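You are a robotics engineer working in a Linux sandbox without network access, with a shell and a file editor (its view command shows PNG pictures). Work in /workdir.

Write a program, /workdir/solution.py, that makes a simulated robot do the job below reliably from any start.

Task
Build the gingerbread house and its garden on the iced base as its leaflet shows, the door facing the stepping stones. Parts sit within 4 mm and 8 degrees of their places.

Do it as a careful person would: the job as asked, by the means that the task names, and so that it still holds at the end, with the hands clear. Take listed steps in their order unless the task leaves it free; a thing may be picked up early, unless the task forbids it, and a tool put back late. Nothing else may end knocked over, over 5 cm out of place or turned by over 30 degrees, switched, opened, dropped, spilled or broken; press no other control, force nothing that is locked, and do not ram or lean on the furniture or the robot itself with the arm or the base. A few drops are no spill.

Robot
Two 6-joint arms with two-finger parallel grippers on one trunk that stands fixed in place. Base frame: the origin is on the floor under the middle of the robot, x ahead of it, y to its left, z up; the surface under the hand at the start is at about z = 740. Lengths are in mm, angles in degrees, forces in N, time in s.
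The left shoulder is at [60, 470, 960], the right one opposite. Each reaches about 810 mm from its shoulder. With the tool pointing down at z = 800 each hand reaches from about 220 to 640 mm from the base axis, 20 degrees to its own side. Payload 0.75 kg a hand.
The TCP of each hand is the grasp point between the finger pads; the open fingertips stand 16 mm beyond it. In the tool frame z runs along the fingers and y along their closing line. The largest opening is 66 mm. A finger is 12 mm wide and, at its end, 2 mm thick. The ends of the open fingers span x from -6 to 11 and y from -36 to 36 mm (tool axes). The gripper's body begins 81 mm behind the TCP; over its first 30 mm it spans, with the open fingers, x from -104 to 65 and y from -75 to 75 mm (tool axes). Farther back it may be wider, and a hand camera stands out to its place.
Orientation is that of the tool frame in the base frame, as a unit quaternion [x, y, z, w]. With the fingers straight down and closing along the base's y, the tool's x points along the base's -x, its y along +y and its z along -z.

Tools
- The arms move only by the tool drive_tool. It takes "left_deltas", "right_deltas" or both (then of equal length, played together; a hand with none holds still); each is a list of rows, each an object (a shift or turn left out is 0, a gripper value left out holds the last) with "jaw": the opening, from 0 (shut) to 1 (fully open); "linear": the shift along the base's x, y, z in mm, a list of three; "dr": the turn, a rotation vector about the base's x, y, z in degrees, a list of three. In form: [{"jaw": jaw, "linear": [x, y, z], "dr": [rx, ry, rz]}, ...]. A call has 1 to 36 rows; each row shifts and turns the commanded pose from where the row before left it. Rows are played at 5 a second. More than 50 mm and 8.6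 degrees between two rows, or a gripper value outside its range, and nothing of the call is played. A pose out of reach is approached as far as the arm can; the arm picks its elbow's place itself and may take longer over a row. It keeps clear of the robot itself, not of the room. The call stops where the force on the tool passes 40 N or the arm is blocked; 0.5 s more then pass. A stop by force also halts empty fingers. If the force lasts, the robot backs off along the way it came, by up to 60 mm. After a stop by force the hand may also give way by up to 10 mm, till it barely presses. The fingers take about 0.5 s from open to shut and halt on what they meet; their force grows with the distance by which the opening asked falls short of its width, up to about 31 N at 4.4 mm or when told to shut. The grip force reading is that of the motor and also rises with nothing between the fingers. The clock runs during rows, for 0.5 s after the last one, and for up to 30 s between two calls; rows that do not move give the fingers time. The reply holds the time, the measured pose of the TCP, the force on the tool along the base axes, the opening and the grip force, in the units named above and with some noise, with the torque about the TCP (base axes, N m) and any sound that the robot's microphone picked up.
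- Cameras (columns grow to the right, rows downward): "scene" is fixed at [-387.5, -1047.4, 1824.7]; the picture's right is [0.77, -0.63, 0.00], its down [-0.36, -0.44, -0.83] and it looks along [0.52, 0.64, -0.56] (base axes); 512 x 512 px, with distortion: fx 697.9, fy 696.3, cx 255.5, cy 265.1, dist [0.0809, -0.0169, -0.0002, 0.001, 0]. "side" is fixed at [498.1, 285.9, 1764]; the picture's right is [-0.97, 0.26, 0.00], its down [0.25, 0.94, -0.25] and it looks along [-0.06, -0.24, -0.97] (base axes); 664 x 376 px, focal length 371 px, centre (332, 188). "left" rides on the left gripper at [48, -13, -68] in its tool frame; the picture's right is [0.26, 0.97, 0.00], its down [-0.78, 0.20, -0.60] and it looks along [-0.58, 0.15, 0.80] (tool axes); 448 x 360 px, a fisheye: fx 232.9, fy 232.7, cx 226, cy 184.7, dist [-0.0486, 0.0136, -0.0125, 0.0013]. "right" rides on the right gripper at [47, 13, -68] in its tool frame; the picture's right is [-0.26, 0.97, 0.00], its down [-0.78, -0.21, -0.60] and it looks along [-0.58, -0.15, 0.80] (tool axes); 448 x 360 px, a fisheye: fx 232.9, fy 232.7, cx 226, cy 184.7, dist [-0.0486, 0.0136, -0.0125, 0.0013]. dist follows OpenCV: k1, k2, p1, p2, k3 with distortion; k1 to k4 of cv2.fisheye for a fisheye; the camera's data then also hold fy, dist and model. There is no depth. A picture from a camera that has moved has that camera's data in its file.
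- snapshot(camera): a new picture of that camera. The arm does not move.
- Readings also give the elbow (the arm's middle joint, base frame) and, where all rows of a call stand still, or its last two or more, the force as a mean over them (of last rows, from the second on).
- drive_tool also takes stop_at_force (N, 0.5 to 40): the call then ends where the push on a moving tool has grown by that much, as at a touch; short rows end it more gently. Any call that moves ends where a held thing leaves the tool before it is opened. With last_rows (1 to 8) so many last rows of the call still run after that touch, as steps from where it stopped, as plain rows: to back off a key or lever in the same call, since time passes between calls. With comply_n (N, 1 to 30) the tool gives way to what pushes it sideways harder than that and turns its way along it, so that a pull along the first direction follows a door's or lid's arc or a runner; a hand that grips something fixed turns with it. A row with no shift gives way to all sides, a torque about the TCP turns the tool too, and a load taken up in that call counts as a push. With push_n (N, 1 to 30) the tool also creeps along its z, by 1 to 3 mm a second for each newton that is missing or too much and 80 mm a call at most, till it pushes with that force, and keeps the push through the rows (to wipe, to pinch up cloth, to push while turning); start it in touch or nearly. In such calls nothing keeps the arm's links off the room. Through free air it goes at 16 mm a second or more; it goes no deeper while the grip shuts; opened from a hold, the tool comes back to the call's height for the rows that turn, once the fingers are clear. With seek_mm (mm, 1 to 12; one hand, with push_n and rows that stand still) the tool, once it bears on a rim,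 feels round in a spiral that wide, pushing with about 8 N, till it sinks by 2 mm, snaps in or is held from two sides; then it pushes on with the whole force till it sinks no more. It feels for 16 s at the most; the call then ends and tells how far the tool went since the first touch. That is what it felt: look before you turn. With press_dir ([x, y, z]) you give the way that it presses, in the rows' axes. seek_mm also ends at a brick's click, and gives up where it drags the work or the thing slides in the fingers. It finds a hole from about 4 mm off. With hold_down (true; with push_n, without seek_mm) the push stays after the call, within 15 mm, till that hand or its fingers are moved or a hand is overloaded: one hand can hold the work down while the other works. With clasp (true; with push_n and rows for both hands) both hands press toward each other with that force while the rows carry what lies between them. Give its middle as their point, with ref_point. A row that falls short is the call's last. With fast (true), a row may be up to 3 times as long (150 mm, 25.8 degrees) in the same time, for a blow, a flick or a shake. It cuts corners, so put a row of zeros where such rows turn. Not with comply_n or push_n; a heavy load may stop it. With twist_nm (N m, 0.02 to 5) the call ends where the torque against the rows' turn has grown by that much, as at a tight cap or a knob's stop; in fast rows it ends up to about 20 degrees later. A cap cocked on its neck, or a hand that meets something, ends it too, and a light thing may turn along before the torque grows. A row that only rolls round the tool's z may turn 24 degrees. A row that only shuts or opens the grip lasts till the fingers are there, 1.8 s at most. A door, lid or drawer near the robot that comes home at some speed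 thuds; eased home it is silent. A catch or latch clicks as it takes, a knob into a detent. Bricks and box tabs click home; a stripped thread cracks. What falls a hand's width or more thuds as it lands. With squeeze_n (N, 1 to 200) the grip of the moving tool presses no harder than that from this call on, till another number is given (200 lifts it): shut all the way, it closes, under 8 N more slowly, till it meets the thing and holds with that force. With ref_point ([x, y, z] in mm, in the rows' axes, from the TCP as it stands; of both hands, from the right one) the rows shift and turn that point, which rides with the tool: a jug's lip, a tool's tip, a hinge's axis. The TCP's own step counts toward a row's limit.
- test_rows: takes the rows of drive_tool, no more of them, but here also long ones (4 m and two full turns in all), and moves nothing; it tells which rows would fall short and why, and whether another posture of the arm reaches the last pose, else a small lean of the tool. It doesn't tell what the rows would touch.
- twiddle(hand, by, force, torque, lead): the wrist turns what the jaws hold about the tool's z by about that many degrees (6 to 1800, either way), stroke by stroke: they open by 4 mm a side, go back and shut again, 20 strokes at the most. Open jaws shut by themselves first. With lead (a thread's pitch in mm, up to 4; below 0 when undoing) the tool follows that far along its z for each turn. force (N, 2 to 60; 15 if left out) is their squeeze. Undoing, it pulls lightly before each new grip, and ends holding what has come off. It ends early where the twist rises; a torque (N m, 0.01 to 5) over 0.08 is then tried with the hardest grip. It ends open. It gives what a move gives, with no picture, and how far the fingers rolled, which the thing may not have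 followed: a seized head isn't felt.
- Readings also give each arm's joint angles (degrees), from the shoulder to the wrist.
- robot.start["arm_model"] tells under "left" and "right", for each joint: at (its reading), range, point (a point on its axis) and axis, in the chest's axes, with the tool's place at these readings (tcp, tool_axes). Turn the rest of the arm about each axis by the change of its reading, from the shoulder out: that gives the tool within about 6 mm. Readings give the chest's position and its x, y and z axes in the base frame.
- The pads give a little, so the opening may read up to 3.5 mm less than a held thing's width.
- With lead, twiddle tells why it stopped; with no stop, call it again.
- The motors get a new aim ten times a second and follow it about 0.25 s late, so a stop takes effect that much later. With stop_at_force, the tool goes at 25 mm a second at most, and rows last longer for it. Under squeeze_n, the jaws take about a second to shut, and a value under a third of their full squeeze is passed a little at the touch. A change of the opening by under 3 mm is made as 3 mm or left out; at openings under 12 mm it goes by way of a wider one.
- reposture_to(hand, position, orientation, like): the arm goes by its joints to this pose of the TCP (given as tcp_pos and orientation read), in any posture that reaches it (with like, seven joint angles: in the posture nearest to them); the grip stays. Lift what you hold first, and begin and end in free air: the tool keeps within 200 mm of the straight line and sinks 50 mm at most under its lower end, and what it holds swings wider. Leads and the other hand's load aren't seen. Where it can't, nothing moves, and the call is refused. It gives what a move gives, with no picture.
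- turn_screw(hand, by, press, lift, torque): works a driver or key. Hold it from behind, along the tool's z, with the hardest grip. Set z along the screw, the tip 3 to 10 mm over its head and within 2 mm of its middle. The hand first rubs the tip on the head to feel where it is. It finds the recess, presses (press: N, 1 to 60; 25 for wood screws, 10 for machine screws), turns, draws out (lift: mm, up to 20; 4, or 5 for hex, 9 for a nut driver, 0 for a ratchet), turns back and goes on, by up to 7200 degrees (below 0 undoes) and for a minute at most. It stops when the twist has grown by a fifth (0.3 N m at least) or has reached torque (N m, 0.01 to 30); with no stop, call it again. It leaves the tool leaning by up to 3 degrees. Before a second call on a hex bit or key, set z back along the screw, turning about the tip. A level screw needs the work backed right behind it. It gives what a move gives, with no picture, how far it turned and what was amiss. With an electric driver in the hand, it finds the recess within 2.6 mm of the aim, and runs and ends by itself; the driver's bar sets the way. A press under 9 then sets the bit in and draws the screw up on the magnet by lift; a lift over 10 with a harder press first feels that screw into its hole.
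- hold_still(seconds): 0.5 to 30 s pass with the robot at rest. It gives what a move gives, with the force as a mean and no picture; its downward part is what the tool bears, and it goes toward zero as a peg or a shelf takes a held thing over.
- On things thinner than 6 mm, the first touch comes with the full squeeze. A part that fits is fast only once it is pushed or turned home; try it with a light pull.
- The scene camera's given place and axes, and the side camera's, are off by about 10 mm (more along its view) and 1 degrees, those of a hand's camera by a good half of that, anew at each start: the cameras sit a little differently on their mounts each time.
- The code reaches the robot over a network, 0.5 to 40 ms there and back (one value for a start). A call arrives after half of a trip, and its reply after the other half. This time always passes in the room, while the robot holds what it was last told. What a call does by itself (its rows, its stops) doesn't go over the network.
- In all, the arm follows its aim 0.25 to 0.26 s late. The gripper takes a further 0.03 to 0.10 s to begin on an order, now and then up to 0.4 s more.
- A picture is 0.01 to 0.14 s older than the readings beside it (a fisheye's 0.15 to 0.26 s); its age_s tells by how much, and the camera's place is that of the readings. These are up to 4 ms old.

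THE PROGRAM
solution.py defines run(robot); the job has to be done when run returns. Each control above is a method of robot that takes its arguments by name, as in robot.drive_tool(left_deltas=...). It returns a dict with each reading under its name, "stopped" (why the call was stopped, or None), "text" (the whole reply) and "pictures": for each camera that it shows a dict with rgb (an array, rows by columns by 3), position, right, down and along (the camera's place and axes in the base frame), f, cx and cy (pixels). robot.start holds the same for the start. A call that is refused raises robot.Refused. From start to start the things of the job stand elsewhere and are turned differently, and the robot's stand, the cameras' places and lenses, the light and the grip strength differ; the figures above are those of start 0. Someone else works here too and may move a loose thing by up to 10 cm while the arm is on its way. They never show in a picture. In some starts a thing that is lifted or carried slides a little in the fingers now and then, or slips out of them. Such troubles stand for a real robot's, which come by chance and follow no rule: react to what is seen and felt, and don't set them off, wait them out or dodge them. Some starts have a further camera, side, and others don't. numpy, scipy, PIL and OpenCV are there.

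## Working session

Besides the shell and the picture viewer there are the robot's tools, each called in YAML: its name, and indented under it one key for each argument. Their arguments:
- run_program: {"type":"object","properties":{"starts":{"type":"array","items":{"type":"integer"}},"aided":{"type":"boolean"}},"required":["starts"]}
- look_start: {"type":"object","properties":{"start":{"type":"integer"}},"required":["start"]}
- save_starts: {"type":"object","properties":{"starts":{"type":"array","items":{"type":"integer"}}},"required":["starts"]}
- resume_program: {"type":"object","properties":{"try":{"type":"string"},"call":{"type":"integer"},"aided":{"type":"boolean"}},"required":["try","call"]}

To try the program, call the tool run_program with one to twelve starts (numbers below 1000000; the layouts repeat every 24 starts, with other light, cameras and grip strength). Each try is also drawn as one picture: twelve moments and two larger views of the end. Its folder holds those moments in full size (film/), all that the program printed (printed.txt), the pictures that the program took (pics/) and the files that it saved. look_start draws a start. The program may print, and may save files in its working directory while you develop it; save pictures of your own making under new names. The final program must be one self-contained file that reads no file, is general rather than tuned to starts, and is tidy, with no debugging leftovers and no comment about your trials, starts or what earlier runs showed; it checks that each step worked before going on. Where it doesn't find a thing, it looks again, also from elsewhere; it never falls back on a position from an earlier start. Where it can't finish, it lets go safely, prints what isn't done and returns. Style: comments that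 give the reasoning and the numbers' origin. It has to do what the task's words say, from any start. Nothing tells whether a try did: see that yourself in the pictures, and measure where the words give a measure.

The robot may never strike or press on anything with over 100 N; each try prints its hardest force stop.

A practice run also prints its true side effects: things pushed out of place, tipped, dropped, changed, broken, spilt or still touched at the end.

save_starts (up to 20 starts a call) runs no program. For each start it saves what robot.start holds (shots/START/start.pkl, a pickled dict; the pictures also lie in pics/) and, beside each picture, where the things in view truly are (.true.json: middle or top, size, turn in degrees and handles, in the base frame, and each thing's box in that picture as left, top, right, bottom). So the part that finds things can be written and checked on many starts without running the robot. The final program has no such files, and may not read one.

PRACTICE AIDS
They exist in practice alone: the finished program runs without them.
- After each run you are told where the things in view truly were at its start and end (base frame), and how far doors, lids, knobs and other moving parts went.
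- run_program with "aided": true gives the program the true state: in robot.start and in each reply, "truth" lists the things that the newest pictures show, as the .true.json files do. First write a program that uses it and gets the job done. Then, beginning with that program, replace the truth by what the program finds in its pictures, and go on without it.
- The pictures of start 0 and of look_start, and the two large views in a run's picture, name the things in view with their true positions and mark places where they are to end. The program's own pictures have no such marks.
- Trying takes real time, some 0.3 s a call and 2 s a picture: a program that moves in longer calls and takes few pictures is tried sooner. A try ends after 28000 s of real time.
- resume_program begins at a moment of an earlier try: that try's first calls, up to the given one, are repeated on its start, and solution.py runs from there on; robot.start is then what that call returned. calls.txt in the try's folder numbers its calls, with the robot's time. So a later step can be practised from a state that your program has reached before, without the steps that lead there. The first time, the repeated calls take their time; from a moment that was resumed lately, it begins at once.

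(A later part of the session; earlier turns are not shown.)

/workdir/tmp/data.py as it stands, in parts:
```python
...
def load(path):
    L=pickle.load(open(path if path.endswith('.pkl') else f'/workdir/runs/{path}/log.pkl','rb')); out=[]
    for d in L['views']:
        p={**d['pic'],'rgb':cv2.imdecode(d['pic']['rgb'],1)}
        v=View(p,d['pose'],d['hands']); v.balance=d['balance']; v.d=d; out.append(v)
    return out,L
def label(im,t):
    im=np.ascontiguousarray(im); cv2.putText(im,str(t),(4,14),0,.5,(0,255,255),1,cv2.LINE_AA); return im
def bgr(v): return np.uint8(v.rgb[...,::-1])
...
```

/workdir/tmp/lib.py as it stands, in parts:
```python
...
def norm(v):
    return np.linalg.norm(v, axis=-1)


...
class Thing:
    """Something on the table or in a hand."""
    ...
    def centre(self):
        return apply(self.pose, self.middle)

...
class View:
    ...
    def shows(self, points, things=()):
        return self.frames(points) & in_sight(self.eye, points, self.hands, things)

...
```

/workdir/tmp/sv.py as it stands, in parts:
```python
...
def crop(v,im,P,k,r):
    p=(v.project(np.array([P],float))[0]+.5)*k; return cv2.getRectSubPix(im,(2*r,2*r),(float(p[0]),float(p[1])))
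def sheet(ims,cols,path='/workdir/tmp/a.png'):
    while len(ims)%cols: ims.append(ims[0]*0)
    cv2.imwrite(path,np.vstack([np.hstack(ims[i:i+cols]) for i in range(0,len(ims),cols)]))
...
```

```bash
cd /workdir && cat src/l_handle.py src/m_build.py
```

```text
# ---------------------------------------------------------------------------------------------
# Handling
# ---------------------------------------------------------------------------------------------

def across(tool, rise=0.7, weight=0.12):
    """A wish for Bench.post: to see what a hand holds from where its own camera cannot."""
    sides = unit(np.outer([1, -1], tool[:3, 1]) + rise * Z)
    return lambda ways, _: weight * angle_between(ways[:, None], sides).min(1)


def misfit(thing, pose):
    """How far a part is from a pose: mm at its middle, and degrees. A round part may spin."""
    angle = norm(difference(thing.pose, pose)[3:])
    if SOLIDS[thing.kind][0].thick is None:
        angle = angle_between(thing.pose[:3, 2], pose[:3, 2])
    return norm(thing.centre - apply(pose, thing.middle)), angle


class Handler(Planner):
    """Single actions. Each checks its outcome and raises Trouble if that is not as meant."""

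    def opening(self, tool, width, things):
        """The widest handy opening that keeps the fingers off the neighbours."""
        gaps = np.minimum(width + np.array([26, 20, 15, 11, 7]), OPEN)
        room = self.clearance(carried(tool, hand_balls(gaps)), things)
        return gaps[np.argmax(room >= min(room[-1] - 0.5, 5))]

    def close_on(self, arm, thing, grasp, width):
        """Go in along the fingers and shut them."""
        tool, gap = thing.pose @ grasp, arm.gap
        for back, pace, within in ((BACK - 6, 10, 2.5), (14, 8, 1.8), (0, 5, 1.4)):
            arm.glide(tool @ shift(z=-back), pace)
            arm.settle(tool @ shift(z=-back), within)
        arm.grip(0, SQUEEZE_PLATE if thing.kind in PLATES else SQUEEZE)
        if not arm.holds(width):
            arm.grip(gap)
            arm.glide(tool @ shift(z=-BACK))
            thing.lost = True
            raise Trouble(f'the {thing.kind} was missed')
        arm.load, arm.hold, arm.width = thing, inverse(grasp), width
        thing.seat = None

    def let_go(self, arm, gap=None):
        """Take the tension out of the arm, open, and back off along the fingers."""
        gap = gap or self.opening(arm.pose, arm.width, self.standing())
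        arm.follow(arm.q[None], free=False)
        arm.load = None
        arm.grip(gap)
        arm.glide(arm.pose @ shift(z=-BACK - 8), 7)

    def pick(self, thing, arm, grasp, width, trust):
        """Take a part up, unless a last look speaks against its pose and that is not trusted."""
        tool = thing.pose @ grasp
        self.travel(arm, tool @ shift(z=-BACK), self.opening(tool, width, self.standing(thing)))
        fit = self.fit(thing.kind, thing.pose, [self.snap(arm)], [thing], 0.5)
        if fit.match > 0.4 and misfit(thing, fit.pose)[0] < 5:
            thing.pose = fit.pose
        elif fit.count > 15 and not trust:
            return False
        self.close_on(arm, thing, grasp, width)
        arm.glide(raised(arm.pose, 24), 6)
        self.gauge(arm, [self.snap(arm)])
        return True

    def gauge(self, arm, views):
        """Measure how the load sits in the hand. It can slide and turn between the pads."""
        kind, fits = arm.load.kind, []
        spread = np.array([2, 1, 2, 1.5, 3, 1.2] if kind in PLATES else [2, 1, 2, 4, 4, 4])
        for loose in (1, 2, 4):
            fits.append(Fit(kind, arm.load.pose, views, spread * [loose, 1, loose, 1, loose, 1],
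                            self.standing(), arm.pose @ shift(TIP_X, 0, 8)))
            if fits[-1].match > 0.6:
                break
        fit = max(fits, key=lambda fit: fit.match - 0.03 * fits.index(fit))
        if fit.match > 0.4:
            arm.hold, arm.load.pose = inverse(arm.pose) @ fit.pose, fit.pose
        return fit.match > 0.4

    def hand_over(self, giver, seat_costs):
        taker, thing = self.other(giver), giver.load
        self.travel(giver, self.plan_meeting(giver, *self.plan_pass(giver, seat_costs)))
        view = self.look(thing.centre, [taker], wish=across(giver.pose, 0), but=[thing], shoo=False)
        self.gauge(giver, [view, self.snap(giver)])
        grasp, width = self.plan_pass(giver, seat_costs, taker_only=True)
        self.travel(taker, thing.pose @ grasp @ shift(z=-BACK - 15), width + 16, shoo=False)
        self.close_on(taker, thing, grasp, width)
        self.let_go(giver, giver.width + 16)
        taker.check_load()

    def put_down(self, arm, pose):
        thing = arm.load
        self.travel(arm, raised(pose @ inverse(arm.hold), 25))
        self.gauge(arm, [self.snap(arm)])
        arm.glide(raised(pose @ inverse(arm.hold), 5), 6)
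        arm.glide(raised(pose @ inverse(arm.hold), -1.5), 3, free=False)
        self.let_go(arm)
        thing.pose = pose

    def sight_base(self, views):
        """Follow the base if it has moved; then take each view's own error out by it."""
        loads = [arm.load for arm in self.arms if arm.load]
        fit = self.fit('base', self.base.pose, views, [self.base])
        if fit.match < 0.4 and fit.count > 30:
            raise Trouble('the base is no longer where it was')
        if fit.count > 30:
            self.place_base(flat(*fit.pose[:2, 3], yaw_of(fit.pose), self.base.pose[2, 3]))
        for view in views:
            fit = Fit('base', self.base.pose, [view], [0.7, 0.7, 0.7, 0.15, 0.15, 0.15],
                      self.standing(self.base) + loads)
            view.pose = self.base.pose @ inverse(fit.pose) @ view.pose

    def watch(self, arm, watchers):
        """Bring the base's pose and the load's up to date, from the same pictures."""
        views = [self.snap(each) for each in watchers]
        self.sight_base(views)
        self.gauge(arm, views)

    def lower(self, arm, seat, watchers, stray):
        """One try at bringing the load down into its seat. Where it catches, it bears only with
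        what 4 mm of the soft arm give, some 3 N, and the pictures show that it has stayed behind.
        """
        load, pose = arm.load, self.base.pose @ seat
        stages = inverse(self.base.pose), self.plan_entry(arm, moved(pose, stray))
        stages = [stages[0] @ np.array(poses) for poses in stages[1]]
        feet = np.outer([1, -1], FOOT.get(load.kind, 0) * X) if GATES[load.kind] else load.middle[None]

        def tool(place, height=0):
            return raised(self.base.pose @ place, height) @ inverse(arm.hold)

        # A move down through free air tells the friction for the last bit, which goes the same way.
        arm.glide(tool(stages[0][0], 16), 5)
        arm.glide(tool(stages[0][0], 7), 4)
        arm.settle(tool(stages[0][0], 7), 1.3)
        for places in stages:
            for place in places:
                arm.glide(tool(place), 5 if ENTRY[load.kind] > 20 else 3, free=False)
            self.watch(arm, watchers)
            heights, aims = (apply(each, feet)[:, 2] for each in (load.pose, self.base.pose @ place))
            behind = (heights - aims)[aims < aims.min() + 1].max()
            if behind > (4.5 if places is stages[-1] else 2.4):
                return False
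        off, angle = misfit(load, self.base.pose @ seat)
        return off < 3.5 and angle < 6

    def seat(self, arm, seat):
        """Build the load in at its seat on the base."""
        thing, helper, entry = arm.load, self.other(arm), ENTRY[arm.load.kind]

        def suited():
            cost, pose = self.plan_seating(arm, self.base.pose @ seat)
            if not np.isfinite(cost):
                raise Trouble(f'the {thing.kind} does not sit right in the hand')
            return inverse(self.base.pose) @ pose

        def tool(height):
            return raised(self.base.pose @ seat @ inverse(arm.hold), height)

        # First from above all that is built, in case the base was moved meanwhile.
        seat = suited()
        top = max(each.centre[2] + 50 for each in [self.base, *self.riders(self.base)])
        self.travel(arm, arm.lifted(tool(0), max(top - (self.base.pose @ seat)[2, 3], entry + 25)))
        self.watch(arm, [arm])
        seat = suited()
        self.travel(arm, tool(entry + 14))
        first = self.plan_entry(arm, self.base.pose @ seat)[0][0] @ inverse(arm.hold)
        arm.claim = arm.solve(np.array([first, tool(0), tool(0) @ shift(z=-BACK)]))
        target = apply(self.base.pose @ seat, PART_BALLS[thing.kind][:, :3]) + entry * Z
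        wish = from_side(tool(0)[:3] @ arm.hold[:, 2], 0.1) if thing.kind == 'roof' else across(tool(0))
        watchers = [arm]
        with contextlib.suppress(Trouble):
            watchers.append(self.post(target, [helper], wish=wish, but=[thing], shoo=False))
        try:
            self.watch(arm, watchers)
            seat = suited()
            for catches in range(12):
                # The pictures may mislead by some tenths of a millimetre: the aim spirals outward.
                stray = 0.35 * np.sqrt(catches) * turn(2, 137.5 * catches)[:3, 0]
                if self.lower(arm, seat, watchers, stray):
                    self.let_go(arm)
                    thing.seat, thing.pose = seat, self.base.pose @ seat
                    return [self.snap(each) for each in watchers]
                arm.glide(raised(arm.pose, entry + 12 - (arm.pose - tool(0))[2, 3]), 5, free=False)
            raise Trouble(f'the {thing.kind} does not go in')
        finally:
            arm.claim = None

    def drag(self, holder, step):
        """Wedge the shut fingertips into a free slot and draw the holder along with them."""
        arm, tool = self.plan_drag(holder, step)
        self.travel(arm, tool @ shift(z=-BACK), 0)
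        fit = self.fit(holder.kind, holder.pose, [self.snap(arm)], [holder], 0.5)
        if fit.match < 0.3:
            raise Trouble(f'the {holder.kind} is no longer where it was')
        tool = fit.pose @ inverse(holder.pose) @ tool
        arm.glide(raised(tool, 9))
        arm.settle(raised(tool, 9), 1.2)
        arm.glide(raised(tool, -9), 4, free=False)   # the tips wedge some 5 mm deep, under about 5 N
        start, lead = arm.pose, np.zeros(3)
        if start[2, 3] < tool[2, 3] - 1:
            for share in [*np.linspace(0, 1, int(norm(step) / 20) + 2)[1:], 1, 1]:
                goal = moved(tool, share * step)
                arm.play([arm.order_for(arm.solve(raised(moved(goal, lead), -12)))])
                # The soft arm trails by some 25 mm; the order leads it by as much.
                lead = np.clip(lead + 0.5 * (goal - arm.pose)[:3, 3] * [1, 1, 0], -40, 40)
        self.shift_holder(holder, moved(holder.pose, (arm.pose - start)[:3, 3] * [1, 1, 0]))
        arm.follow(arm.q[None], free=False)
        arm.glide(raised(arm.pose, 30), 6)

    def shift_holder(self, holder, pose):
        for thing in self.riders(holder):
            thing.pose = pose @ inverse(holder.pose) @ thing.pose
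        holder.pose = pose


# ---------------------------------------------------------------------------------------------
# The job
# ---------------------------------------------------------------------------------------------

# What rests on a part of each kind. While that is built in, the part cannot be set right.
BEARS = {'wall': ('window gable', 'door gable'), 'window gable': ('roof',), 'door gable': ('roof',),
         'roof': ('candy stick',), 'footed tree': ('pointed tree',), 'stem': ('cap',)}


class Builder(Handler):
    def __init__(self, robot):
        super().__init__(robot)
        self.rack_place = None   # where the rack stood at first
        self.arranged = False    # base and rack stand within reach
        self.doubtful = False    # something may have moved unseen

    def todo(self):
        """The places on the leaflet that are still empty, in its order."""
        done = [thing.seat for thing in self.things if thing.seat is not None]
        return [(kind, seat) for kind, seat in PARTS if not any(
            norm(seat[:3, 3] - other[:3, 3]) < 1 for other in done)]

    def go_home(self):
        for arm in sorted(self.arms, key=lambda arm: -abs(arm.pose[1, 3])):
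            with contextlib.suppress(Trouble):
                self.send_home(arm)

    def prepare(self):
        self.go_home()
        self.calibrate(4)
        self.survey()
        self.rack_place, self.doubtful = Thing('rack', self.rack.pose), bool(self.missing)

    def take_stock(self):
        """After a mishap: look the table over, follow the holders, and find what is lost."""
        self.go_home()
        self.missing += [thing.kind for thing in self.things if thing.lost]
        self.things = [thing for thing in self.things if not thing.lost]
        self.floor = TABLE + 125
        try:
            views = self.overview()
            for holder in [thing for thing in self.things if thing.kind in HOLDERS]:
                self.follow(holder, views)
        finally:
            self.floor = TABLE
        self.find_missing(views)
        self.doubtful = False

    def follow(self, holder, views):
        """If a holder has been moved, find it; what it carries has gone along."""
        fit = self.fit(holder.kind, holder.pose, views, [holder])
        if fit.match < 0.5:
            find = {'base': self.find_base, 'rack': self.find_rack, 'block': self.find_block}
            with contextlib.suppress(Trouble):
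                found = find[holder.kind](views, [holder, *self.riders(holder)])
                fit = found if found.match > fit.match + 0.15 else fit
        if norm(fit.thing.centre - holder.centre) > 4 and fit.match > 0.3:
            yaw = yaw_of(fit.pose)
            yaw += 180 * (holder is self.rack and abs(wrap(yaw - yaw_of(holder.pose))) > 90)
            self.shift_holder(holder, flat(*fit.pose[:2, 3], yaw, holder.pose[2, 3]))
            self.arranged = False

    def inspect(self, thing):
        """A close look at a part, to bring its pose up to date."""
        wish = across(thing.pose, 1.0) if thing.kind in PLATES else from_side(Z)
        view = self.look(apply(thing.pose, PART_BALLS[thing.kind][:, :3]), wish=wish, but=[thing])
        for loose in (1, 3):
            fit = self.fit(thing.kind, thing.pose, [view], [thing], loose)
            if fit.match > 0.45:
                thing.pose = fit.pose
                return
        thing.lost = True
        raise Trouble(f'the {thing.kind} is no longer where it was')

    def take(self, things, seat_costs=None):
        """Pick up the handiest of these parts; returns the arm that holds it."""
        seat_costs = seat_costs or {arm: 0 * GRASPS[things[0].kind].costs for arm in self.arms}
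        plan, doubted = self.plan_pick(things, seat_costs), None
        for _ in range(3):
            if plan:
                self.inspect(plan[0])
                plan = self.plan_pick(plan[:1], seat_costs)
            if not plan:
                break
            if self.pick(*plan, trust=doubted is not None and misfit(plan[0], doubted)[0] < 3):
                return plan[1]
            doubted = plan[0].pose
        raise Trouble(f'no {things[0].kind} can be reached')

    def arrange(self):
        """The arms are too short for the kit as it is laid out: draw rack and base nearer."""
        for holder, costs in ((self.rack, self.rack_costs), (self.base, self.base_costs)):
            keep_off = [self.rack_place]
            for _ in range(8):
                step, hits = self.plan_site(holder, costs(), keep_off * (holder is self.base))
                if not norm(step):
                    break
                if hits:
                    lane = [Thing(holder.kind, moved(holder.pose, share * step))
                            for share in (0.5, 1, 1.15)]
                    arm = self.take(hits[:1])
                    self.put_down(arm, self.plan_put_down(arm, None, keep_off + lane))
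                    continue
                self.drag(holder, step)
                self.find_holder(holder)
        self.arranged = True

    def find_holder(self, holder):
        if holder is self.base:
            self.calibration.base_moved()
            self.calibrate(3)
        else:
            views = [self.look(apply(holder.pose, [x, 0, 30]), distances=(220, 260, 300))
                     for x in (-60, 60)]
            self.shift_holder(holder, self.fit(holder.kind, holder.pose, views, [holder], 2).pose)

    def verify(self, thing, views):
        """See that a built-in part is at its seat, or else count it as loose again."""
        pose = self.base.pose @ thing.seat
        spots, fits = apply(pose, PART_BALLS[thing.kind][:, :3]), []
        # What is to take another part must stand upright; a lollipop leans as far as its hole lets it.
        slant = 3.5 if thing.kind in ('wall', 'footed tree') else 12 if thing.kind == 'lollipop' else 6
        for side in (None, pose[:3, 1], -pose[:3, 1], pose[:3, 0]):
            if side is not None:
                with contextlib.suppress(Trouble):
                    views = views[-1:] + [self.look(spots, wish=from_side(side + Z), but=[thing])]
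            self.sight_base(views)
            pose = self.base.pose @ thing.seat
            for loose in (0.7, 2.5):
                fits.append(self.fit(thing.kind, pose, views, [thing], loose))
                off, angle = misfit(fits[-1].thing, pose)
                if fits[-1].match > 0.45 and off < 2.5 + slant / 6 and angle < slant:
                    return
        fit = max(fits, key=lambda fit: fit.match)
        if fit.count > 25 and not any(other.seat is not None and other.kind in BEARS.get(thing.kind, ())
                                      and norm(other.centre - thing.centre) < 70
                                      for other in self.things):
            thing.pose, thing.seat, thing.lost = fit.pose, None, fit.match < 0.45
            raise Trouble(f'the {thing.kind} is not at its place')

    def build_in(self, kind, seat):
        """One step toward getting a part to this seat."""
        arm = next((arm for arm in self.arms if arm.load), None)
        strays = [thing for thing in self.riders(self.base) if thing.seat is None]
        if arm and arm.load.kind != kind:
            self.put_down(arm, self.plan_put_down(arm, None, [self.rack_place]))
            return
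        seat_costs = self.seat_costs(kind, seat)
        if arm and np.isfinite(self.plan_seating(arm, self.base.pose @ seat)[0]):
            self.verify(arm.load, self.seat(arm, seat))
        elif arm and kind in PLATES:
            self.hand_over(arm, seat_costs)
        elif arm:
            self.put_down(arm, self.plan_put_down(arm, seat_costs, [self.rack_place]))
        elif strays and strays[0].kind != kind:
            self.take(strays[:1])
        elif self.loose(kind):
            self.take(strays[:1] or self.loose(kind), seat_costs)
        else:
            raise Trouble(f'no {kind} can be found')

    def step(self):
        """Do the next thing that needs doing; returns whether all is done."""
        if not self.rack_place:
            self.prepare()
        elif self.doubtful:
            self.take_stock()
        elif not self.arranged and not any(arm.load for arm in self.arms):
            self.arrange()
        elif self.todo():
            self.build_in(*self.todo()[0])
        else:
            self.put_rack_back()
            self.go_home()
            return True
        return False

    def put_rack_back(self):
        for _ in range(3):
            step = (self.rack_place.centre - self.rack.centre) * [1, 1, 0]
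            if norm(step) > 20:
                self.drag(self.rack, step)
                self.find_holder(self.rack)

    def work(self):
        """Go on till all is done, or till a dozen steps in a row have built nothing in."""
        idle, least = 0, len(PARTS)
        while idle < 24:
            try:
                if self.step():
                    return
            except Trouble as trouble:
                print(f'Looking again: {trouble}.')
                self.doubtful = True
            idle = 0 if len(self.todo()) < least else idle + 1
            least = min(least, len(self.todo()))
```

```bash
cd /workdir && cat build.py tmp/dbg.py tmp/e16.py tmp/s1.py tmp/ed.py tmp/sv.py tmp/h1.py; ls tmp | head -100; ls runs | tail -20
```

```text
import glob,sys
parts=sorted(glob.glob('/workdir/src/*.py'))
src=''.join(open(p).read() for p in parts)
open('/workdir/tmp/lib.py','w').write(src)
if len(sys.argv)>1:
    extra=''.join(open(f).read() for f in sys.argv[1:] if f!='final')
    open('/workdir/solution.py','w').write(src+extra)


# ---- development only ----
import pickle, time, traceback, os
np.set_printoptions(precision=2,suppress=True,linewidth=170)
NOTE=open('note.txt','w'); T0=time.time(); VIEWS=[]; MOVES=[]; NOW={'t':0,'calls':0,'wait':0}
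def say(*a): print('[%4.0f %4.0f %3d]'%(time.time()-T0,NOW['t'],len(VIEWS)),*a,file=NOTE,flush=True)
class Spy:
    def __init__(s,r): s.r=r; s.start=r.start; s.Refused=r.Refused
    def __getattr__(s,n):
        def f(**kw):
            t=time.time(); r=getattr(s.r,n)(**kw); NOW['wait']+=time.time()-t; NOW['calls']+=1; NOW['t']=r.get('t',NOW['t']); NOW['last']=r
            if r.get('stopped'): say('STOP',r['stopped'])
            return r
        return f
def wrap_method(cls,name):
    def deco(g):
        f=getattr(cls,name); setattr(cls,name,lambda s,*a,**k:g(f,s,*a,**k))
    return deco
@wrap_method(Bench,'snap')
def _(f,s,arm):
    v=f(s,arm); v.index=len(VIEWS); r=NOW['last']; p=r['pictures'][arm.name]
    VIEWS.append(dict(pic={**p,'rgb':cv2.imencode('.png',p['rgb'])[1]},pose=v.pose,hands=v.hands,balance=v.balance,arm=arm.name,reading=arm.reading,zero=arm.zero,mount=arm.mount,truth=r.get('truth'),
        things=[(t.kind,t.pose.copy(),t.seat is not None,any(a.load is t for a in s.arms)) for t in s.things],call=NOW['calls'],t=NOW['t']))
    return v
@wrap_method(Arm,'follow')
def _(f,s,path,*a,**k):
    q0=s.q; f(s,path,*a,**k); MOVES.append((s.name,q0,path[-1],s.q,s.trim.copy(),np.diff(np.vstack([q0,path]),axis=0)[-1],len(path)))
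def finish():
    pickle.dump(dict(views=VIEWS,moves=MOVES),open('log.pkl','wb')); say('end; waited %.0f cpu %.0f calls %d'%(NOW['wait'],time.process_time(),NOW['calls']))
def trace(cls,name,show=lambda s,a,r:''):
    @wrap_method(cls,name)
    def _(f,s,*a,**k):
        try: r=f(s,*a,**k)
        except Trouble as e:
            if not hasattr(e,'told'): e.told=1; say(name,'TROUBLE',e,[(x.name,x.lineno) for x in traceback.extract_tb(e.__traceback__) if x.name not in('_','<lambda>')])
            raise
        t=show(s,a,r)
        if t is not None: say(name,t)
        return r
def tinfo(t): return '%s %s'%(t.kind,t.centre.round())
trace(Handler,'pick',lambda s,a,r:'%s %s %s tilt %.0f gap %.1f slack %.0f'%(r,tinfo(a[0]),a[1].name,angle_between(a[1].pose[:3,2],-Z),a[1].gap,a[1].slack(a[1].pose)))
trace(Handler,'hand_over',lambda s,a,r:'%s'%s.other(a[0]).pose[:3,3].round()); trace(Handler,'put_down',lambda s,a,r:a[1][:3,3].round()); trace(Handler,'drag',lambda s,a,r:'%s %s'%(tinfo(a[0]),a[1]))
trace(Builder,'find_holder',lambda s,a,r:'%s %.0f'%(tinfo(a[0]),yaw_of(a[0].pose)))
LASTFIT=[]
@wrap_method(Fit,'__init__')
def _(f,s,*a,**k): f(s,*a,**k); LASTFIT.append(s); del LASTFIT[:-12]
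def finfo(f): return 'm%.2f n%d %s'%(f.match,f.count,f.step.round(1))
@wrap_method(Handler,'gauge')
def _(f,s,arm,views):
    LASTFIT.clear(); r=f(s,arm,views); b=max(LASTFIT,key=lambda x:x.match-.03*LASTFIT.index(x))
    say('  gauge v%d'%len(views),'try%d'%LASTFIT.index(b),finfo(b),('AT %s'%difference(np.eye(4),inverse(s.base.pose@LOW[0])@arm.load.pose).round(1)) if LOW else ''); return r
trace(Handler,'sight_base',lambda s,a,r:None if min(f.match for f in LASTFIT[-1-len(a[0]):])>.7 and max(norm(f.step[:3]) for f in LASTFIT[-1-len(a[0]):])<2 else ' | '.join('m%.2f n%d %s'%(f.match,f.count,f.step[:3].round(1)) for f in LASTFIT[-1-len(a[0]):]))
trace(Builder,'inspect',lambda s,a,r:tinfo(a[0])+finfo(LASTFIT[-1]))
trace(Builder,'verify',lambda s,a,r:'SEATED '+tinfo(a[0])+finfo(LASTFIT[-1]))
trace(Builder,'follow',lambda s,a,r:tinfo(a[0])+finfo(LASTFIT[-1]))
trace(Builder,'take_stock',lambda s,a,r:'missing %s'%s.missing)
trace(Builder,'prepare',lambda s,a,r:'missing %s %s'%(s.missing,[tinfo(t) for t in s.things if t.kind not in PLATES]))
trace(Builder,'step',lambda s,a,r:None)
@wrap_method(Handler,'close_on')
def _(f,s,arm,thing,grasp,width):
    say('  pregrasp',finfo(LASTFIT[-1]))
    try: f(s,arm,thing,grasp,width)
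    finally: say('  closed %.1f/%.0f force %.1f'%(arm.gap,width,NOW['last'][arm.name+'_grip_force']),difference(np.eye(4),inverse(thing.pose@grasp)@arm.pose).round(1))
LOW=[]
@wrap_method(Handler,'lower')
def _(f,s,arm,seat,*a):
    LOW.append(seat); say('lower',arm.load.kind,arm.name,'tilt %.0f slack %.0f'%(angle_between(arm.pose[:3,2],-Z),arm.slack(arm.pose))); B[:]=[s]
    try: return f(s,arm,seat,*a)
    finally: LOW.clear()
B=[]
@wrap_method(Arm,'glide')
def _(f,s,goal,*a,**k):
    f(s,goal,*a,**k)
    if LOW:
        P=inverse(B[0].base.pose@LOW[0]); say('    aim',(P@goal@s.hold)[:3,3].round(1),'err',difference(P@goal@s.hold,P@s.load.pose).round(1))
@wrap_method(Surveyor,'confirm')
def _(f,s,fit):
    r=f(s,fit); say('confirm',fit.thing.kind,fit.thing.centre.round(),round(fit.match,2),r and round(r.match,2)); return r
SKIP=[]; LIMIT=[1e9]
@wrap_method(Builder,'todo')
def _(f,s): return [p for p in f(s) if p[0] not in SKIP]
@wrap_method(Builder,'step')
def _(f,s):
    if NOW['t']>LIMIT[0]: raise KeyError('time')
    pickle.dump(dict(views=VIEWS,moves=MOVES),open('log.pkl','wb'))
    return f(s)
def layout(robot):
    b=[t for t in robot.start['truth'] if 'base' in t['name']][0]['centre']
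    return min(BASES,key=lambda k:norm(np.array(BASES[k])-b[:2]))
HOUSE=['wall','window gable','door gable','roof','candy stick']; GARDEN=[k for k in RESTS if k not in HOUSE]
def run(robot):
    setup(robot); b=Builder(Spy(robot))
    try: b.work(); say('TODO',[k for k,_ in b.todo()])
    except Exception: say(traceback.format_exc()); b.snap(b.arms[0])
    finish()
BASES={0: (505, 56), 1: (556, 67), 2: (472, 41), 3: (449, 77), 4: (506, 42), 5: (544, 73), 6: (509, 30), 7: (552, -20), 8: (552, -70), 9: (447, -7), 10: (509, -70), 11: (556, -12), 12: (566, 28), 13: (527, -49), 14: (538, 37), 15: (531, -86), 16: (632, -109), 17: (537, 42), 18: (535, -165), 19: (536, -48), 20: (538, -41), 21: (538, 41), 22: (539, 89), 23: (563, -21)}
def setup(robot):
    k=layout(robot); LIMIT[0]=1400
    SKIP[:]=GARDEN if k in (17,5) else HOUSE
    if k in (14,3): SKIP.extend(['footed tree','pointed tree'])
    if k in (13,20): SKIP.extend(['stem','cap','lollipop'])
def sub(p,a,b,n=1):
    p='/workdir/src/'+p; s=open(p).read(); assert a in s,(p,a); open(p,'w').write(s.replace(a,b) if n==0 else s.replace(a,b,n))
def between(p,a,b,new):
    "replace from the start of a up to the start of b (b=None: to the end)"
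    p='/workdir/src/'+p; s=open(p).read(); i=s.index(a); j=len(s) if b is None else s.index(b,i+1); open(p,'w').write(s[:i]+new+s[j:])
"sv.py RUN_startK i j k ... : views with the believed things drawn in"
from data import *
import sys
def overlay(v,k=2,kinds=None,things=None):
    im=cv2.resize(bgr(v),None,fx=k,fy=k,interpolation=cv2.INTER_CUBIC)
    T=things or [Thing(a,p) for a,p,_,_ in v.d['things']]
    for t in T:
        if t.kind=='leaflet' or (kinds and t.kind not in kinds): continue
        for c in EDGES[t.kind]:
            tr=Trace(v,c,t,t.pose,[o for o in T if o is not t])
            for p in tr.pixels: cv2.circle(im,(int((p[0]+.5)*k*16-8),int((p[1]+.5)*k*16-8)),16,(255,0,0) if t.kind in HOLDERS else (0,255,0),-1,cv2.LINE_AA,4)
    return im
def crop(v,im,P,k,r):
    p=(v.project(np.array([P],float))[0]+.5)*k; return cv2.getRectSubPix(im,(2*r,2*r),(float(p[0]),float(p[1])))
def sheet(ims,cols,path='/workdir/tmp/a.png'):
    while len(ims)%cols: ims.append(ims[0]*0)
    cv2.imwrite(path,np.vstack([np.hstack(ims[i:i+cols]) for i in range(0,len(ims),cols)]))
if __name__=='__main__':
    V,L=load(sys.argv[1]); a=sys.argv[2:]; z=0
    if a[0].startswith('z'): z=float(a.pop(0)[1:])
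    ims=[]
    for i in map(int,a):
        v=V[i]
        if z:
            im=overlay(v,z); held=[Thing(a,p) for a,p,_,h in v.d['things'] if h]
            P=held[0].centre if held else apply(v.pose@inverse(v.d['mount']),[0,0,45])
            im=crop(v,im,P,z,240)
        else: im=overlay(v,1.5)
        ims.append(label(im,'%d %s'%(i,v.d['arm'])))
    sheet(ims,min(len(ims),3 if z else 2))
from data import *
import sys,collections
NAMES={'fence':'chocolate fence','wall':'side wall','footed tree':'footed tree half','pointed tree':'pointed tree half','roof':'roof panel'}
c=collections.Counter()
for run in sys.argv[1:]:
    V,L=load(run); last=None
    for i,v in enumerate(V):
        for kind,pose,_,held in v.d['things']:
            if held and kind in PLATES and v.d['truth']:
                tool=v.pose@inverse(v.d['mount'])
                if norm(tool[:3,3]-pose[:3,3])>110: continue
                tr=[t for t in v.d['truth'] if t['name']==NAMES.get(kind,kind) and norm(t['centre']-Thing(kind,pose).centre)<15]
                if not tr: continue
                h=inverse(tool)@pose; c[tr[0]['tilt']]+=1
                if run.endswith('13') and 128<i<165: print(i,kind,'true tilt',tr[0]['tilt'],'yaw',tr[0]['yaw'],'| believed tilt %.1f yaw %.1f'%(angle_between(pose[:3,2],Z),yaw_of(pose)),'normal in tool',np.degrees(h[[0,2],1]).round(1),'y %.1f'%apply(inverse(h),[3,0,8])[1],(tr[0]['centre']-Thing(kind,pose).centre).round(1))
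print(sorted(c.items()))
CAL.pkl
D.pkl
RC.pkl
S.pkl
a.png
a.txt
all0.png
all1.png
an6.py
an6b.py
an6c.py
an6d.py
an8.py
an9.py
b.png
b.txt
ba.py
ba2.py
ba3.py
c1.py
c2.py
c3.py
cal0.py
cam.py
chk.py
chk2.py
d1.py
d10.py
d11.py
d2.py
d3.py
d4.py
d5.py
d6.py
d7.py
d8.py
d9.py
data.py
dbg.py
e1.py
e10.py
e11.py
e12.py
e13.py
e14.py
e15.py
e16.py
e17.py
e2.py
e3.py
e4.py
e5.py
e6.py
e7.py
e8.py
e9.py
e9b.py
ed.py
est.py
ev.py
ex.py
fake.py
fake2.py
fr.py
g1.py
g2.py
h1.py
kfit.py
kfit2.py
kin.py
lib.py
lib_extra.py
log.pkl
lst.py
m1.py
m2.py
m3.py
m4.py
m5.py
m6.py
m7.py
note.txt
o1
o1.txt
o2
o2.txt
p.py
p1.py
pl1.py
pl2.py
pl3.py
pl4.py
plot.py
rect.py
s0_left.png
s0_right.png
s0_scene.png
s0_side.png
s1.py
show.py
021_start16
021_start17
021_start18
021_start19
021_start20
021_start21
021_start22
021_start23
022_start13
022_start14
022_start17
022_start20
023_start13
023_start17
024_start13
024_start14
024_start17
024_start20
024_start3
024_start5
```

```bash
cd /workdir && cat tmp/data.py tmp/tune.py tmp/t3.py tmp/fake2.py tmp/world.py
```

```text
from vt1 import *
def load(path):
    L=pickle.load(open(path if path.endswith('.pkl') else f'/workdir/runs/{path}/log.pkl','rb')); out=[]
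    for d in L['views']:
        p={**d['pic'],'rgb':cv2.imdecode(d['pic']['rgb'],1)}
        v=View(p,d['pose'],d['hands']); v.balance=d['balance']; v.d=d; out.append(v)
    return out,L
def label(im,t):
    im=np.ascontiguousarray(im); cv2.putText(im,str(t),(4,14),0,.5,(0,255,255),1,cv2.LINE_AA); return im
def bgr(v): return np.uint8(v.rgb[...,::-1])
NAMES={'iced base':'base','side wall':'wall','footed tree half':'footed tree','pointed tree half':'pointed tree','door gable':'door gable','window gable':'window gable','chocolate fence':'fence','lollipop':'lollipop','roof panel':'roof'}
def true_things(tr,G=np.eye(4)):
    out=[]
    for t in tr:
        k=NAMES[t['name']]; th=Thing(k,np.eye(4)); th.raw=t
        th.pose=G@flat(*t['centre'][:2],t['yaw'],t['centre'][2])@shift(*-th.middle); out.append(th)
    return out
def start_truth(k):
    import glob
    best={}
    for f in glob.glob(f'/workdir/shots/{k%24}/pics/*.true.json'):
        T=json.load(open(f))['things']
        if len(T)>len(best): best=T
    return best
def scene(run,k):
    V,L=load(f'{run}_start{k}'); tr=start_truth(k); mine=[t for t in V[-1].d['things'] if t[0]=='base'][0][1]
    G=mine@inverse(true_things(tr)[0].pose); return V,true_things(tr,G),G
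def recal(V):
    "early views get the final calibration"
    for v in V:
        last=[w for w in V if w.d['arm']==v.d['arm']][-1].d
        v.pose=Chain(v.d['arm']).forward(v.d['reading']+last['zero'])@last['mount']; v.balance=last['balance']
def mosaic(views,level=TABLE,cell=1.6,others=(),f=lambda v:v.rgb[...,::-1]):
    xs,ys=span(150,860,cell),span(-600,560,cell)
    ground=np.stack(np.broadcast_arrays(xs[::-1,None],ys[::-1],level),-1); tot=1e-9; acc=0
    for v in views:
        c=ground[::4,::4]; w=((v.eye[2]-level)*250/norm(c-v.eye)**2)**4*v.shows(c.reshape(-1,3),others).reshape(c.shape[:2])
        w,px=(cv2.warpAffine(np.float32(a),np.eye(2,3)*4,ground.shape[1::-1],borderMode=cv2.BORDER_REPLICATE) for a in (w,v.project(c)))
        w=w**2; tot=tot+w[...,None]; acc=acc+w[...,None]*sample(np.ascontiguousarray(f(v)),px)
    return np.uint8(acc/tot)
STEM={k:(860-2*(y-356*(k//3)),560-2*(x-581*(k%3))) for k,(x,y) in enumerate([(441,189),(883,237),(1419,286),(406,459),(1010,438),(1560,603),(285,986),(1045,823),(1614,964),(452,1331),(1016,1172),(1578,1318)])}
def zoom(v,im,P,r=20,k=4):
    p=v.project(np.array([P],float))[0]; return cv2.resize(cv2.getRectSubPix(im,(2*r,2*r),(float(p[0]),float(p[1]))),None,fx=k,fy=k,interpolation=cv2.INTER_NEAREST)
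"linear least squares for shape parameters over many fits"
from sv import *
import lib as S
def rows_for(kind,pose,views,others,build,P,pivot):
    base=build(P); pert={k:build({**P,k:P[k]+.02}) for k in P}; R=[]
    for v in views:
        for c in base:
            eye=apply(inverse(pose),v.eye); th=Thing(kind,pose); S.EDGES[kind]=base
            tr=Trace(v,c,th,pivot,others)
            if len(tr.pixels)<2: continue
            allp=apply(pose,showing(base[c],eye)[0]); idx=np.array([norm(allp-p).argmin() for p in tr.points])
            off,sure=tr.offsets(1.5); J=[]
            for k in P:
                e=pert[k][c]; q=apply(pose,showing(e,eye)[0])
                J.append(((v.project(q[idx])-tr.pixels)*tr.out).sum(1)/.02 if len(q)==len(allp) else 0*off)
            J=np.clip(np.array(J).T,-20,20)
            R.append((off,sure,(tr.motion*tr.out).sum(-1).T,J,np.full(len(off),c!='sugar')))
    return [np.concatenate(a) for a in zip(*R)] if R else None
def tune(kind,cases,build,P,prior=1.0,rounds=4,minm=.6,spread=[3,3,3,4,4,4],sd=None):
    "cases: (pose, views, others)"
    cases=[list(c) for c in cases]; P=dict(P); P0=dict(P); n=len(P)
    for r in range(rounds):
        S.EDGES[kind]=build(P); A=np.zeros((n+1,n+1)); b=np.zeros(n+1); ms=[]
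        for c in cases:
            piv=shift(*Thing(kind,c[0]).centre)
            f=Fit(kind,c[0],c[1],np.array(spread)*(1 if r==0 else .4),c[2],piv); c[0]=f.pose; ms.append(f.match)
            if f.match<minm or f.count<25: continue
            off,sure,Jp,Js,px=rows_for(kind,f.pose,c[1],c[2],build,P,piv); Js=np.c_[Js,px]
            w=sure/(1+(off/.7)**2)/.6**2
            Hpp=Jp.T@(Jp*w[:,None])+np.diag(np.array(spread,float)**-2); Hps=Jp.T@(Js*w[:,None]); X_=np.linalg.solve(Hpp,Hps)
            A+=Js.T@(Js*w[:,None])-Hps.T@X_; b+=Js.T@(w*off)-X_.T@(Jp.T@(w*off))
        pr=np.array([(sd or {}).get(k,prior) for k in P]+[1.0])**-2
        d=np.linalg.solve(A+np.diag(pr),b-pr*np.r_[[P[k]-P0[k] for k in P],0]); e=np.sqrt(np.diag(np.linalg.inv(A+np.diag(pr))))
        for k,x in zip(P,d): P[k]+=x*1.3 if r<rounds-1 else x
    print(kind,len(cases),'match %.2f'%np.mean(ms),'used',sum(m>=minm for m in ms),'pxbias %.2f'%d[-1],' '.join('%s=%.2f(%.2f)'%(k,P[k],x) for k,x in zip(P,e)),flush=True)
    S.EDGES[kind]=build(P); return P,cases
def cases_of(kind,runs,maxd=230,n=40):
    out=[]
    for run in runs:
        V,L=load(run)
        for i,v in enumerate(V):
            T=[Thing(a,p) for a,p,_,_ in v.d['things']]
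            for t,x in zip(T,v.d['things']):
                if t.kind==kind and norm(t.centre-v.eye)<maxd and v.frames(t.centre[None])[0] and (kind not in PLATES or abs(unit(v.eye-t.centre)@t.pose[:3,1])>.35):
                    O=[o for o in T if o is not t]
                    if in_sight(v.eye,apply(t.pose,PART_BALLS[kind][:,:3]),v.hands,O).mean()>.55: out.append((t.pose,[v],O))
    np.random.default_rng(0).shuffle(out); return out[:n]
from tune import *
import glob
runs=['022_start17','022_start20','022_start13','022_start14']+[f'021_start{k}' for k in range(12,24) if k!=16]
def roof(P):
    row,arc,phase=grid(P['x0']+P['dx']*np.arange(4),P['dy']*span(-2.5,2.5,1),(-.35,-.12,.12,.35))
    pts=np.c_[row+P['amp']*np.cos(np.pi*phase),arc+P['dy']*phase,0*row+P['t']+P['rel']]
    out=unit(np.c_[0*row+18.5,10.3*np.pi*np.sin(np.pi*phase),0*row])
    far=norm(pts[:,:2]-[-5.5,0])>13; pts,out=pts[far],out[far]
    sc=np.vstack([samples(pts+P['half']*s*out,Z,s*out,PAINTED) for s in (1,-1)])
    knob=placed(shift(P['kx']),solid_edges(Solid([(P['r0'],8),(P['r1'],P['h1']),(P['r2'],25.3),(0,31)]),4.4))
    return {'ginger':solid_edges(box(P['w'],P['l'],P['t']),7.1,.6),'sugar':np.vstack([sc,knob[knob[:,2]>9]])}
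S.SOLIDS['roof']=[box(73,120,7)]
cs=[]
for run in runs:
    V,L=load(run); T0=V[-1].d['things']; z=T0[0][1][2,3]
    first=[v for v in V if any(t[0]=='roof' for t in v.d['things'])]
    if not first: continue
    T=[Thing(a,p) for a,p,_,_ in [v for v in V if sum(t[0]=='roof' for t in v.d['things'])==2][0].d['things']]
    W=V[8:30]
    for t in T:
        if t.kind=='roof':
            vs=[v for v in W if norm(v.eye-t.centre)<300 and v.shows(t.centre[None])[0]]
            if len(vs)>1: cs.append((flat(*t.pose[:2,3],yaw_of(t.pose),z),vs[:4],[o for o in T if o is not t]))
P=dict(w=73,l=120,t=7,x0=-28,dx=16.2,dy=18.5,amp=10.3,rel=.3,half=1.1,kx=-5.5,r0=9.3,r1=9.3,h1=20,r2=6.5)
tune('roof',cs[:16],roof,P,spread=[2,2,.5,.1,.1,2],sd=dict(w=.3,l=.3),minm=.5)
# kinematic stand-in with perfect perception: checks that planning and paths work
import pickle,sys,numpy as np,os,time,traceback
from world import *
import lib as S
class R:
    class Refused(Exception): pass
    def __init__(s,k):
        s.start=pickle.load(open(f'/workdir/shots/{k}/start.pkl','rb')); s.r=dict(s.start); s.T={n:S.Arm(s,n).pose for n in('left','right')}; s.rows=0
    def out(s,n):
        T=s.T[n]; s.r.update({n+'_tcp_pos':T[:3,3],n+'_orientation':S.Rotation.from_matrix(T[:3,:3]).as_quat(),n+'_joint angles':np.insert(S.Chain(n).solve(T),2,0),'stopped':None}); return dict(s.r)
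    def reposture_to(s,hand,**k): return s.out(hand)
    def drive_tool(s,**k):
        for n in s.T:
            if n+'_deltas' in k:
                for row in k[n+'_deltas']:
                    s.T[n]=S.moved(s.T[n],np.r_[row['linear'],row['dr']]); s.rows+=1
                    if 'jaw' in row: s.r[n+'_finger_gap']=row['jaw']*66 or s.width
                s.rows+=2.5
                return s.out(n)
    def snapshot(s,camera): return {'pictures':s.start['pictures']}
class F:
    def __init__(s,kind,guess,views,*a,**k): s.pose=guess; s.match=1; s.count=100; s.thing=Thing(kind,guess); s.views=views; s.step=np.zeros(6)
S.Fit=F; S.Arm.order_for=lambda s,q,lead=0: s.forward(q); S.Builder.calibrate=lambda s,n:None; S.Builder.lower=lambda s,arm,seat,*a:(arm.glide(s.base.pose@seat@inverse(arm.hold)),True)[1]
import world as W; W.R0=R
def wrapm(name,g):
    f=getattr(S.Builder,name); setattr(S.Builder,name,lambda s,*a,**k:(g(s,*a),f(s,*a,**k))[1])
wrapm('close_on',lambda s,arm,t,g,w:setattr(s.robot,'width',w-1))
wrapm('pick',lambda s,t,arm,*a:print(t.kind[:4]+':'+arm.name[0].upper(),end='',flush=True))
wrapm('hand_over',lambda s,*a:print('~',end='')); wrapm('put_down',lambda s,*a:print('_',end=' ')); wrapm('drag',lambda s,h,st:(setattr(s.robot,'width',0),print(h.kind,st[:2],end=' ')))
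wrapm('seat',lambda s,arm,seat:print('>%s%.0f'%(arm.name[0].upper(),s.plan_seating(arm,s.base.pose@seat)[0]),end=' '))
if __name__=='__main__':
  for k in map(int,sys.argv[1:]):
    t0=time.time(); b=world(k,S.Builder); b.rack_place=Thing('rack',b.rack.pose); print(k,end=' ')
    try:
        for arm in sorted(b.arms,key=lambda a:-abs(a.pose[1,3])): b.travel(arm,arm.home,shoo=False)
        b.arrange()
        for n in range(70):
            if b.step(): break
        else: print('ENDLESS',b.todo()[0][0])
    except Trouble as e: print('TROUBLE',e,[(f.name,f.lineno) for f in traceback.extract_tb(e.__traceback__)][1:],end=' ')
    print('| %.0f s sim, %.0f cpu'%(b.robot.rows*.2,time.time()-t0))
from data import *
import sys,time
BLOCK={0:(400,-177,0),2:(442,-238,3),4:(353,-218,-33),6:(456,-231,-1),8:(443,-334,1),10:(412,-330,22),12:(483,-226,1),14:(472,-230,7),18:(446,-443,-2),20:(372,-302,17),22:(452,-166,-1),1:(494,-179,-21),3:(450,-222,0),5:(451,-176,0),7:(491,-289,-1),9:(454,-292,-3),11:(464,-231,0),13:(399,-274,-4),15:(446,-330,0),17:(420,-247,-3),19:(455,-307,4),21:(457,-232,-2),23:(464,-282,7),16:(450,-330,0)}
class R0:
    def __init__(s,k): s.start=pickle.load(open(f'/workdir/shots/{k}/start.pkl','rb'))
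def world(k,cls):
    b=cls(R0(k)); T=true_things(start_truth(k)); b.base=T[0]; b.floor=TABLE; b.far_end=np.inf
    for t in T:
        if t.kind=='lollipop': t.pose=flat(*t.raw['centre'][:2],t.raw['yaw'])@shift(0,-20,0)@RESTS['lollipop'][0]
    w=sorted([t for t in T if t.kind=='wall'],key=lambda t:t.pose[0,3])[0]
    b.rack=Thing('rack',flat(*w.pose[:2,3],yaw_of(w.pose)+90)); b.left_end=b.rack.centre[1]+125
    B=flat(*BLOCK[k]); st=STEM.get(k,(300,-300))
    b.things=T+[b.rack,Thing('block',B),Thing('candy stick',B@shift(27.5,0,24.5)@turn(0,90)),Thing('cap',B@shift(-18,-68,20)),Thing('stem',flat(*st,0))]
    return b
def slide(b,h,step):
    for t in b.riders(h)+[h]: t.pose=moved(t.pose,step)
```

```bash
cd /workdir/tmp && python3 ../build.py && grep -n -i "stem\|TROUBLE" ../runs/024_start3/note.txt | head -40; grep -n -i "stem\|TROUBLE" ../runs/024_start14/note.txt | head -30
```

```text
7:[ 200  168  29] confirm stem [ 654. -255.  763.] 0.65 0.66
8:[ 200  168  29] prepare missing ['door gable'] ['base [449.  81. 748.]', 'leaflet [842. 132. 875.]', 'rack [424. 320. 747.]', 'block [ 449. -223.  749.]', 'roof [ 555. -162.  756.]', 'roof [ 732. -178.  756.]', 'candy stick [ 477. -223.  762.]', 'lollipop [ 362. -133.  747.]', 'lollipop [ 283. -285.  744.]', 'cap [ 431. -292.  768.]', 'stem [ 654. -255.  763.]']
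15:[ 306  288  47] inspect stem [ 653. -256.  762.]m0.53 n67 [ -0.5  -0.1  -0.8  -2.5 -10.2  -1.5]
16:[ 310  293  48] pick False stem [ 653. -256.  762.] right tilt 33 gap 42.9 slack 21
17:[ 313  298  49] inspect stem [ 653. -256.  762.]m0.64 n66 [-0.3 -0.4 -0.   2.3 -0.1  2.5]
21:[ 326  313  51] pick True stem [ 651. -256.  781.] right tilt 34 gap 13.4 slack 20
24:[ 344  328  54] lower stem right tilt 46 slack 23
31:[ 363  344  58] lower stem right tilt 46 slack 22
38:[ 398  375  67] verify TROUBLE the stem is not at its place [('verify', 2221)]
42:[ 455  431  77] confirm stem [233. 125. 780.] 0.35 None
43:[ 458  434  78] confirm stem [ 426. -326.  779.] 0.33 None
44:[ 463  439  79] confirm stem [408. 270. 767.] 0.4 None
45:[ 463  439  79] take_stock missing ['door gable', 'stem']
46:[ 464  439  79] step TROUBLE no stem can be found [('step', 2253), ('build_in', 2242)]
50:[ 514  493  90] confirm stem [ 334. -539.  762.] 0.39 None
51:[ 516  496  91] confirm stem [ 336. -548.  761.] 0.37 None
52:[ 521  500  92] confirm stem [ 329. -534.  748.] 0.32 None
53:[ 526  505  93] confirm stem [307.  81. 780.] 0.44 None
54:[ 528  505  93] take_stock missing ['door gable', 'stem']
55:[ 528  505  93] step TROUBLE no stem can be found [('step', 2253), ('build_in', 2242)]
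59:[ 582  564 103] confirm stem [ 803. -354.  749.] 0.71 None
60:[ 584  567 104] confirm stem [575. 234. 745.] 0.42 None
61:[ 589  572 105] confirm stem [333. 223. 780.] 0.41 None
62:[ 595  577 106] confirm stem [414. 248. 767.] 0.44 None
63:[ 597  580 107] confirm stem [383. 236. 767.] 0.43 None
64:[ 597  580 107] take_stock missing ['door gable', 'stem']
65:[ 597  580 107] step TROUBLE no stem can be found [('step', 2253), ('build_in', 2242)]
69:[ 643  637 118] confirm stem [ 396. -523.  761.] 0.31 None
70:[ 649  641 119] confirm stem [ 393. -542.  748.] 0.5 None
71:[ 651  643 120] confirm stem [ 398. -525.  748.] 0.47 None
72:[ 656  650 121] confirm stem [236. 126. 780.] 0.34 None
73:[ 661  654 122] confirm stem [237. 126. 767.] 0.39 None
74:[ 661  654 122] take_stock missing ['door gable', 'stem']
75:[ 662  654 122] step TROUBLE no stem can be found [('step', 2253), ('build_in', 2242)]
79:[ 711  710 133] confirm stem [ 422. -307.  778.] 0.3 None
80:[ 719  717 134] confirm stem [235. 127. 767.] 0.36 None
81:[ 721  720 135] confirm stem [277. 132. 767.] 0.31 None
82:[ 721  720 135] take_stock missing ['door gable', 'stem']
83:[ 721  720 135] step TROUBLE no stem can be found [('step', 2253), ('build_in', 2242)]
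87:[ 764  773 146] confirm stem [753. 345. 762.] 0.44 None
7:[ 184  156  29] confirm stem [393. -85. 763.] 0.68 0.64
8:[ 184  156  29] prepare missing [] ['base [543.  40. 749.]', 'leaflet [826.  84. 875.]', 'rack [495. 326. 747.]', 'block [ 471. -231.  749.]', 'roof [ 693. -271.  756.]', 'roof [257. -94. 757.]', 'candy stick [ 498. -228.  762.]', 'lollipop [ 553. -180.  745.]', 'lollipop [ 377. -250.  746.]', 'cap [ 461. -301.  768.]', 'stem [394. -84. 764.]']
16:[ 223  197  34] inspect stem [394. -84. 764.]m0.53 n74 [ 0.1  0.4  0.3 -1.2  3.6 -0.1]
20:[ 235  211  36] pick True stem [394. -85. 786.] right tilt 14 gap 15.5 slack 32
25:[ 313  298  45] inspect TROUBLE the stem is no longer where it was [('inspect', 2155)]
29:[ 353  346  56] confirm stem [ 192. -351.  760.] 0.39 None
30:[ 359  352  57] confirm stem [ 313. -168.  748.] 0.72 0.56
32:[ 362  354  58] inspect stem [ 311. -168.  745.]m0.57 n81 [-1.2 -0.5 -0.4 -0.3  0.8  0.1]
36:[ 373  369  60] pick True stem [ 316. -167.  762.] right tilt 1 gap 15.2 slack 39
39:[ 393  388  62] inspect stem [ 357. -149.  747.]m0.46 n95 [-5.8  1.5 -0.7 -0.2  0.2 -1. ]
43:[ 405  404  64] pick True stem [ 357. -148.  771.] right tilt 44 gap 14.8 slack 33
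46:[ 423  418  67] lower stem right tilt 52 slack 30
53:[ 460  449  76] verify TROUBLE the stem is not at its place [('verify', 2221)]
57:[ 505  501  87] confirm stem [ 848. -559.  748.] 0.34 None
58:[ 510  506  88] confirm stem [429. 219. 780.] 0.35 None
59:[ 515  510  89] confirm stem [422. 217. 767.] 0.51 None
60:[ 517  513  90] confirm stem [460. 226. 767.] 0.4 None
61:[ 517  513  90] take_stock missing ['stem']
62:[ 517  513  90] step TROUBLE no stem can be found [('step', 2253), ('build_in', 2242)]
66:[ 560  565 100] confirm stem [279.  -1. 779.] 0.32 None
67:[ 563  569 101] confirm stem [ 455. -316.  777.] 0.31 None
68:[ 565  569 101] take_stock missing ['stem']
69:[ 566  569 101] step TROUBLE no stem can be found [('step', 2253), ('build_in', 2242)]
73:[ 612  624 112] confirm stem [634. 269. 766.] 0.33 None
74:[ 614  627 113] confirm stem [581. 256. 765.] 0.33 None
75:[ 614  627 113] take_stock missing ['stem']
76:[ 615  627 113] step TROUBLE no stem can be found [('step', 2253), ('build_in', 2242)]
80:[ 648  674 123] confirm stem [ 202. -530.  761.] 0.34 None
81:[ 654  678 124] confirm stem [ 183. -405.  747.] 0.3 None
82:[ 656  681 125] confirm stem [ 188. -356.  747.] 0.3 None
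```

```bash
cd /workdir/tmp && cat > st2.py <<'E'
from sv import *
import glob
ims=[]
for run,idx in (('024_start3',range(25,66)),('024_start14',range(25,70))):
    V,L=load(run)
    for i in idx:
        v=V[i]; T=[Thing(a,p) for a,p,_,_ in v.d['things']]
        for t in T:
            if t.kind=='stem' and norm(t.centre-v.eye)<200 and v.shows(t.centre[None])[0]:
                d=norm(t.centre-v.eye); k=d/28
                im=cv2.resize(bgr(v),None,fx=k,fy=k,interpolation=cv2.INTER_CUBIC)
                ims.append(label(crop(v,im,t.centre,k,220),'%s %d d%.0f'%(run[9:],i,d)))
print(len(ims)); sheet([cv2.resize(i,(300,300),interpolation=cv2.INTER_AREA) for i in ims[:24]],6)
E
python3 st2.py
```

```text
37
```

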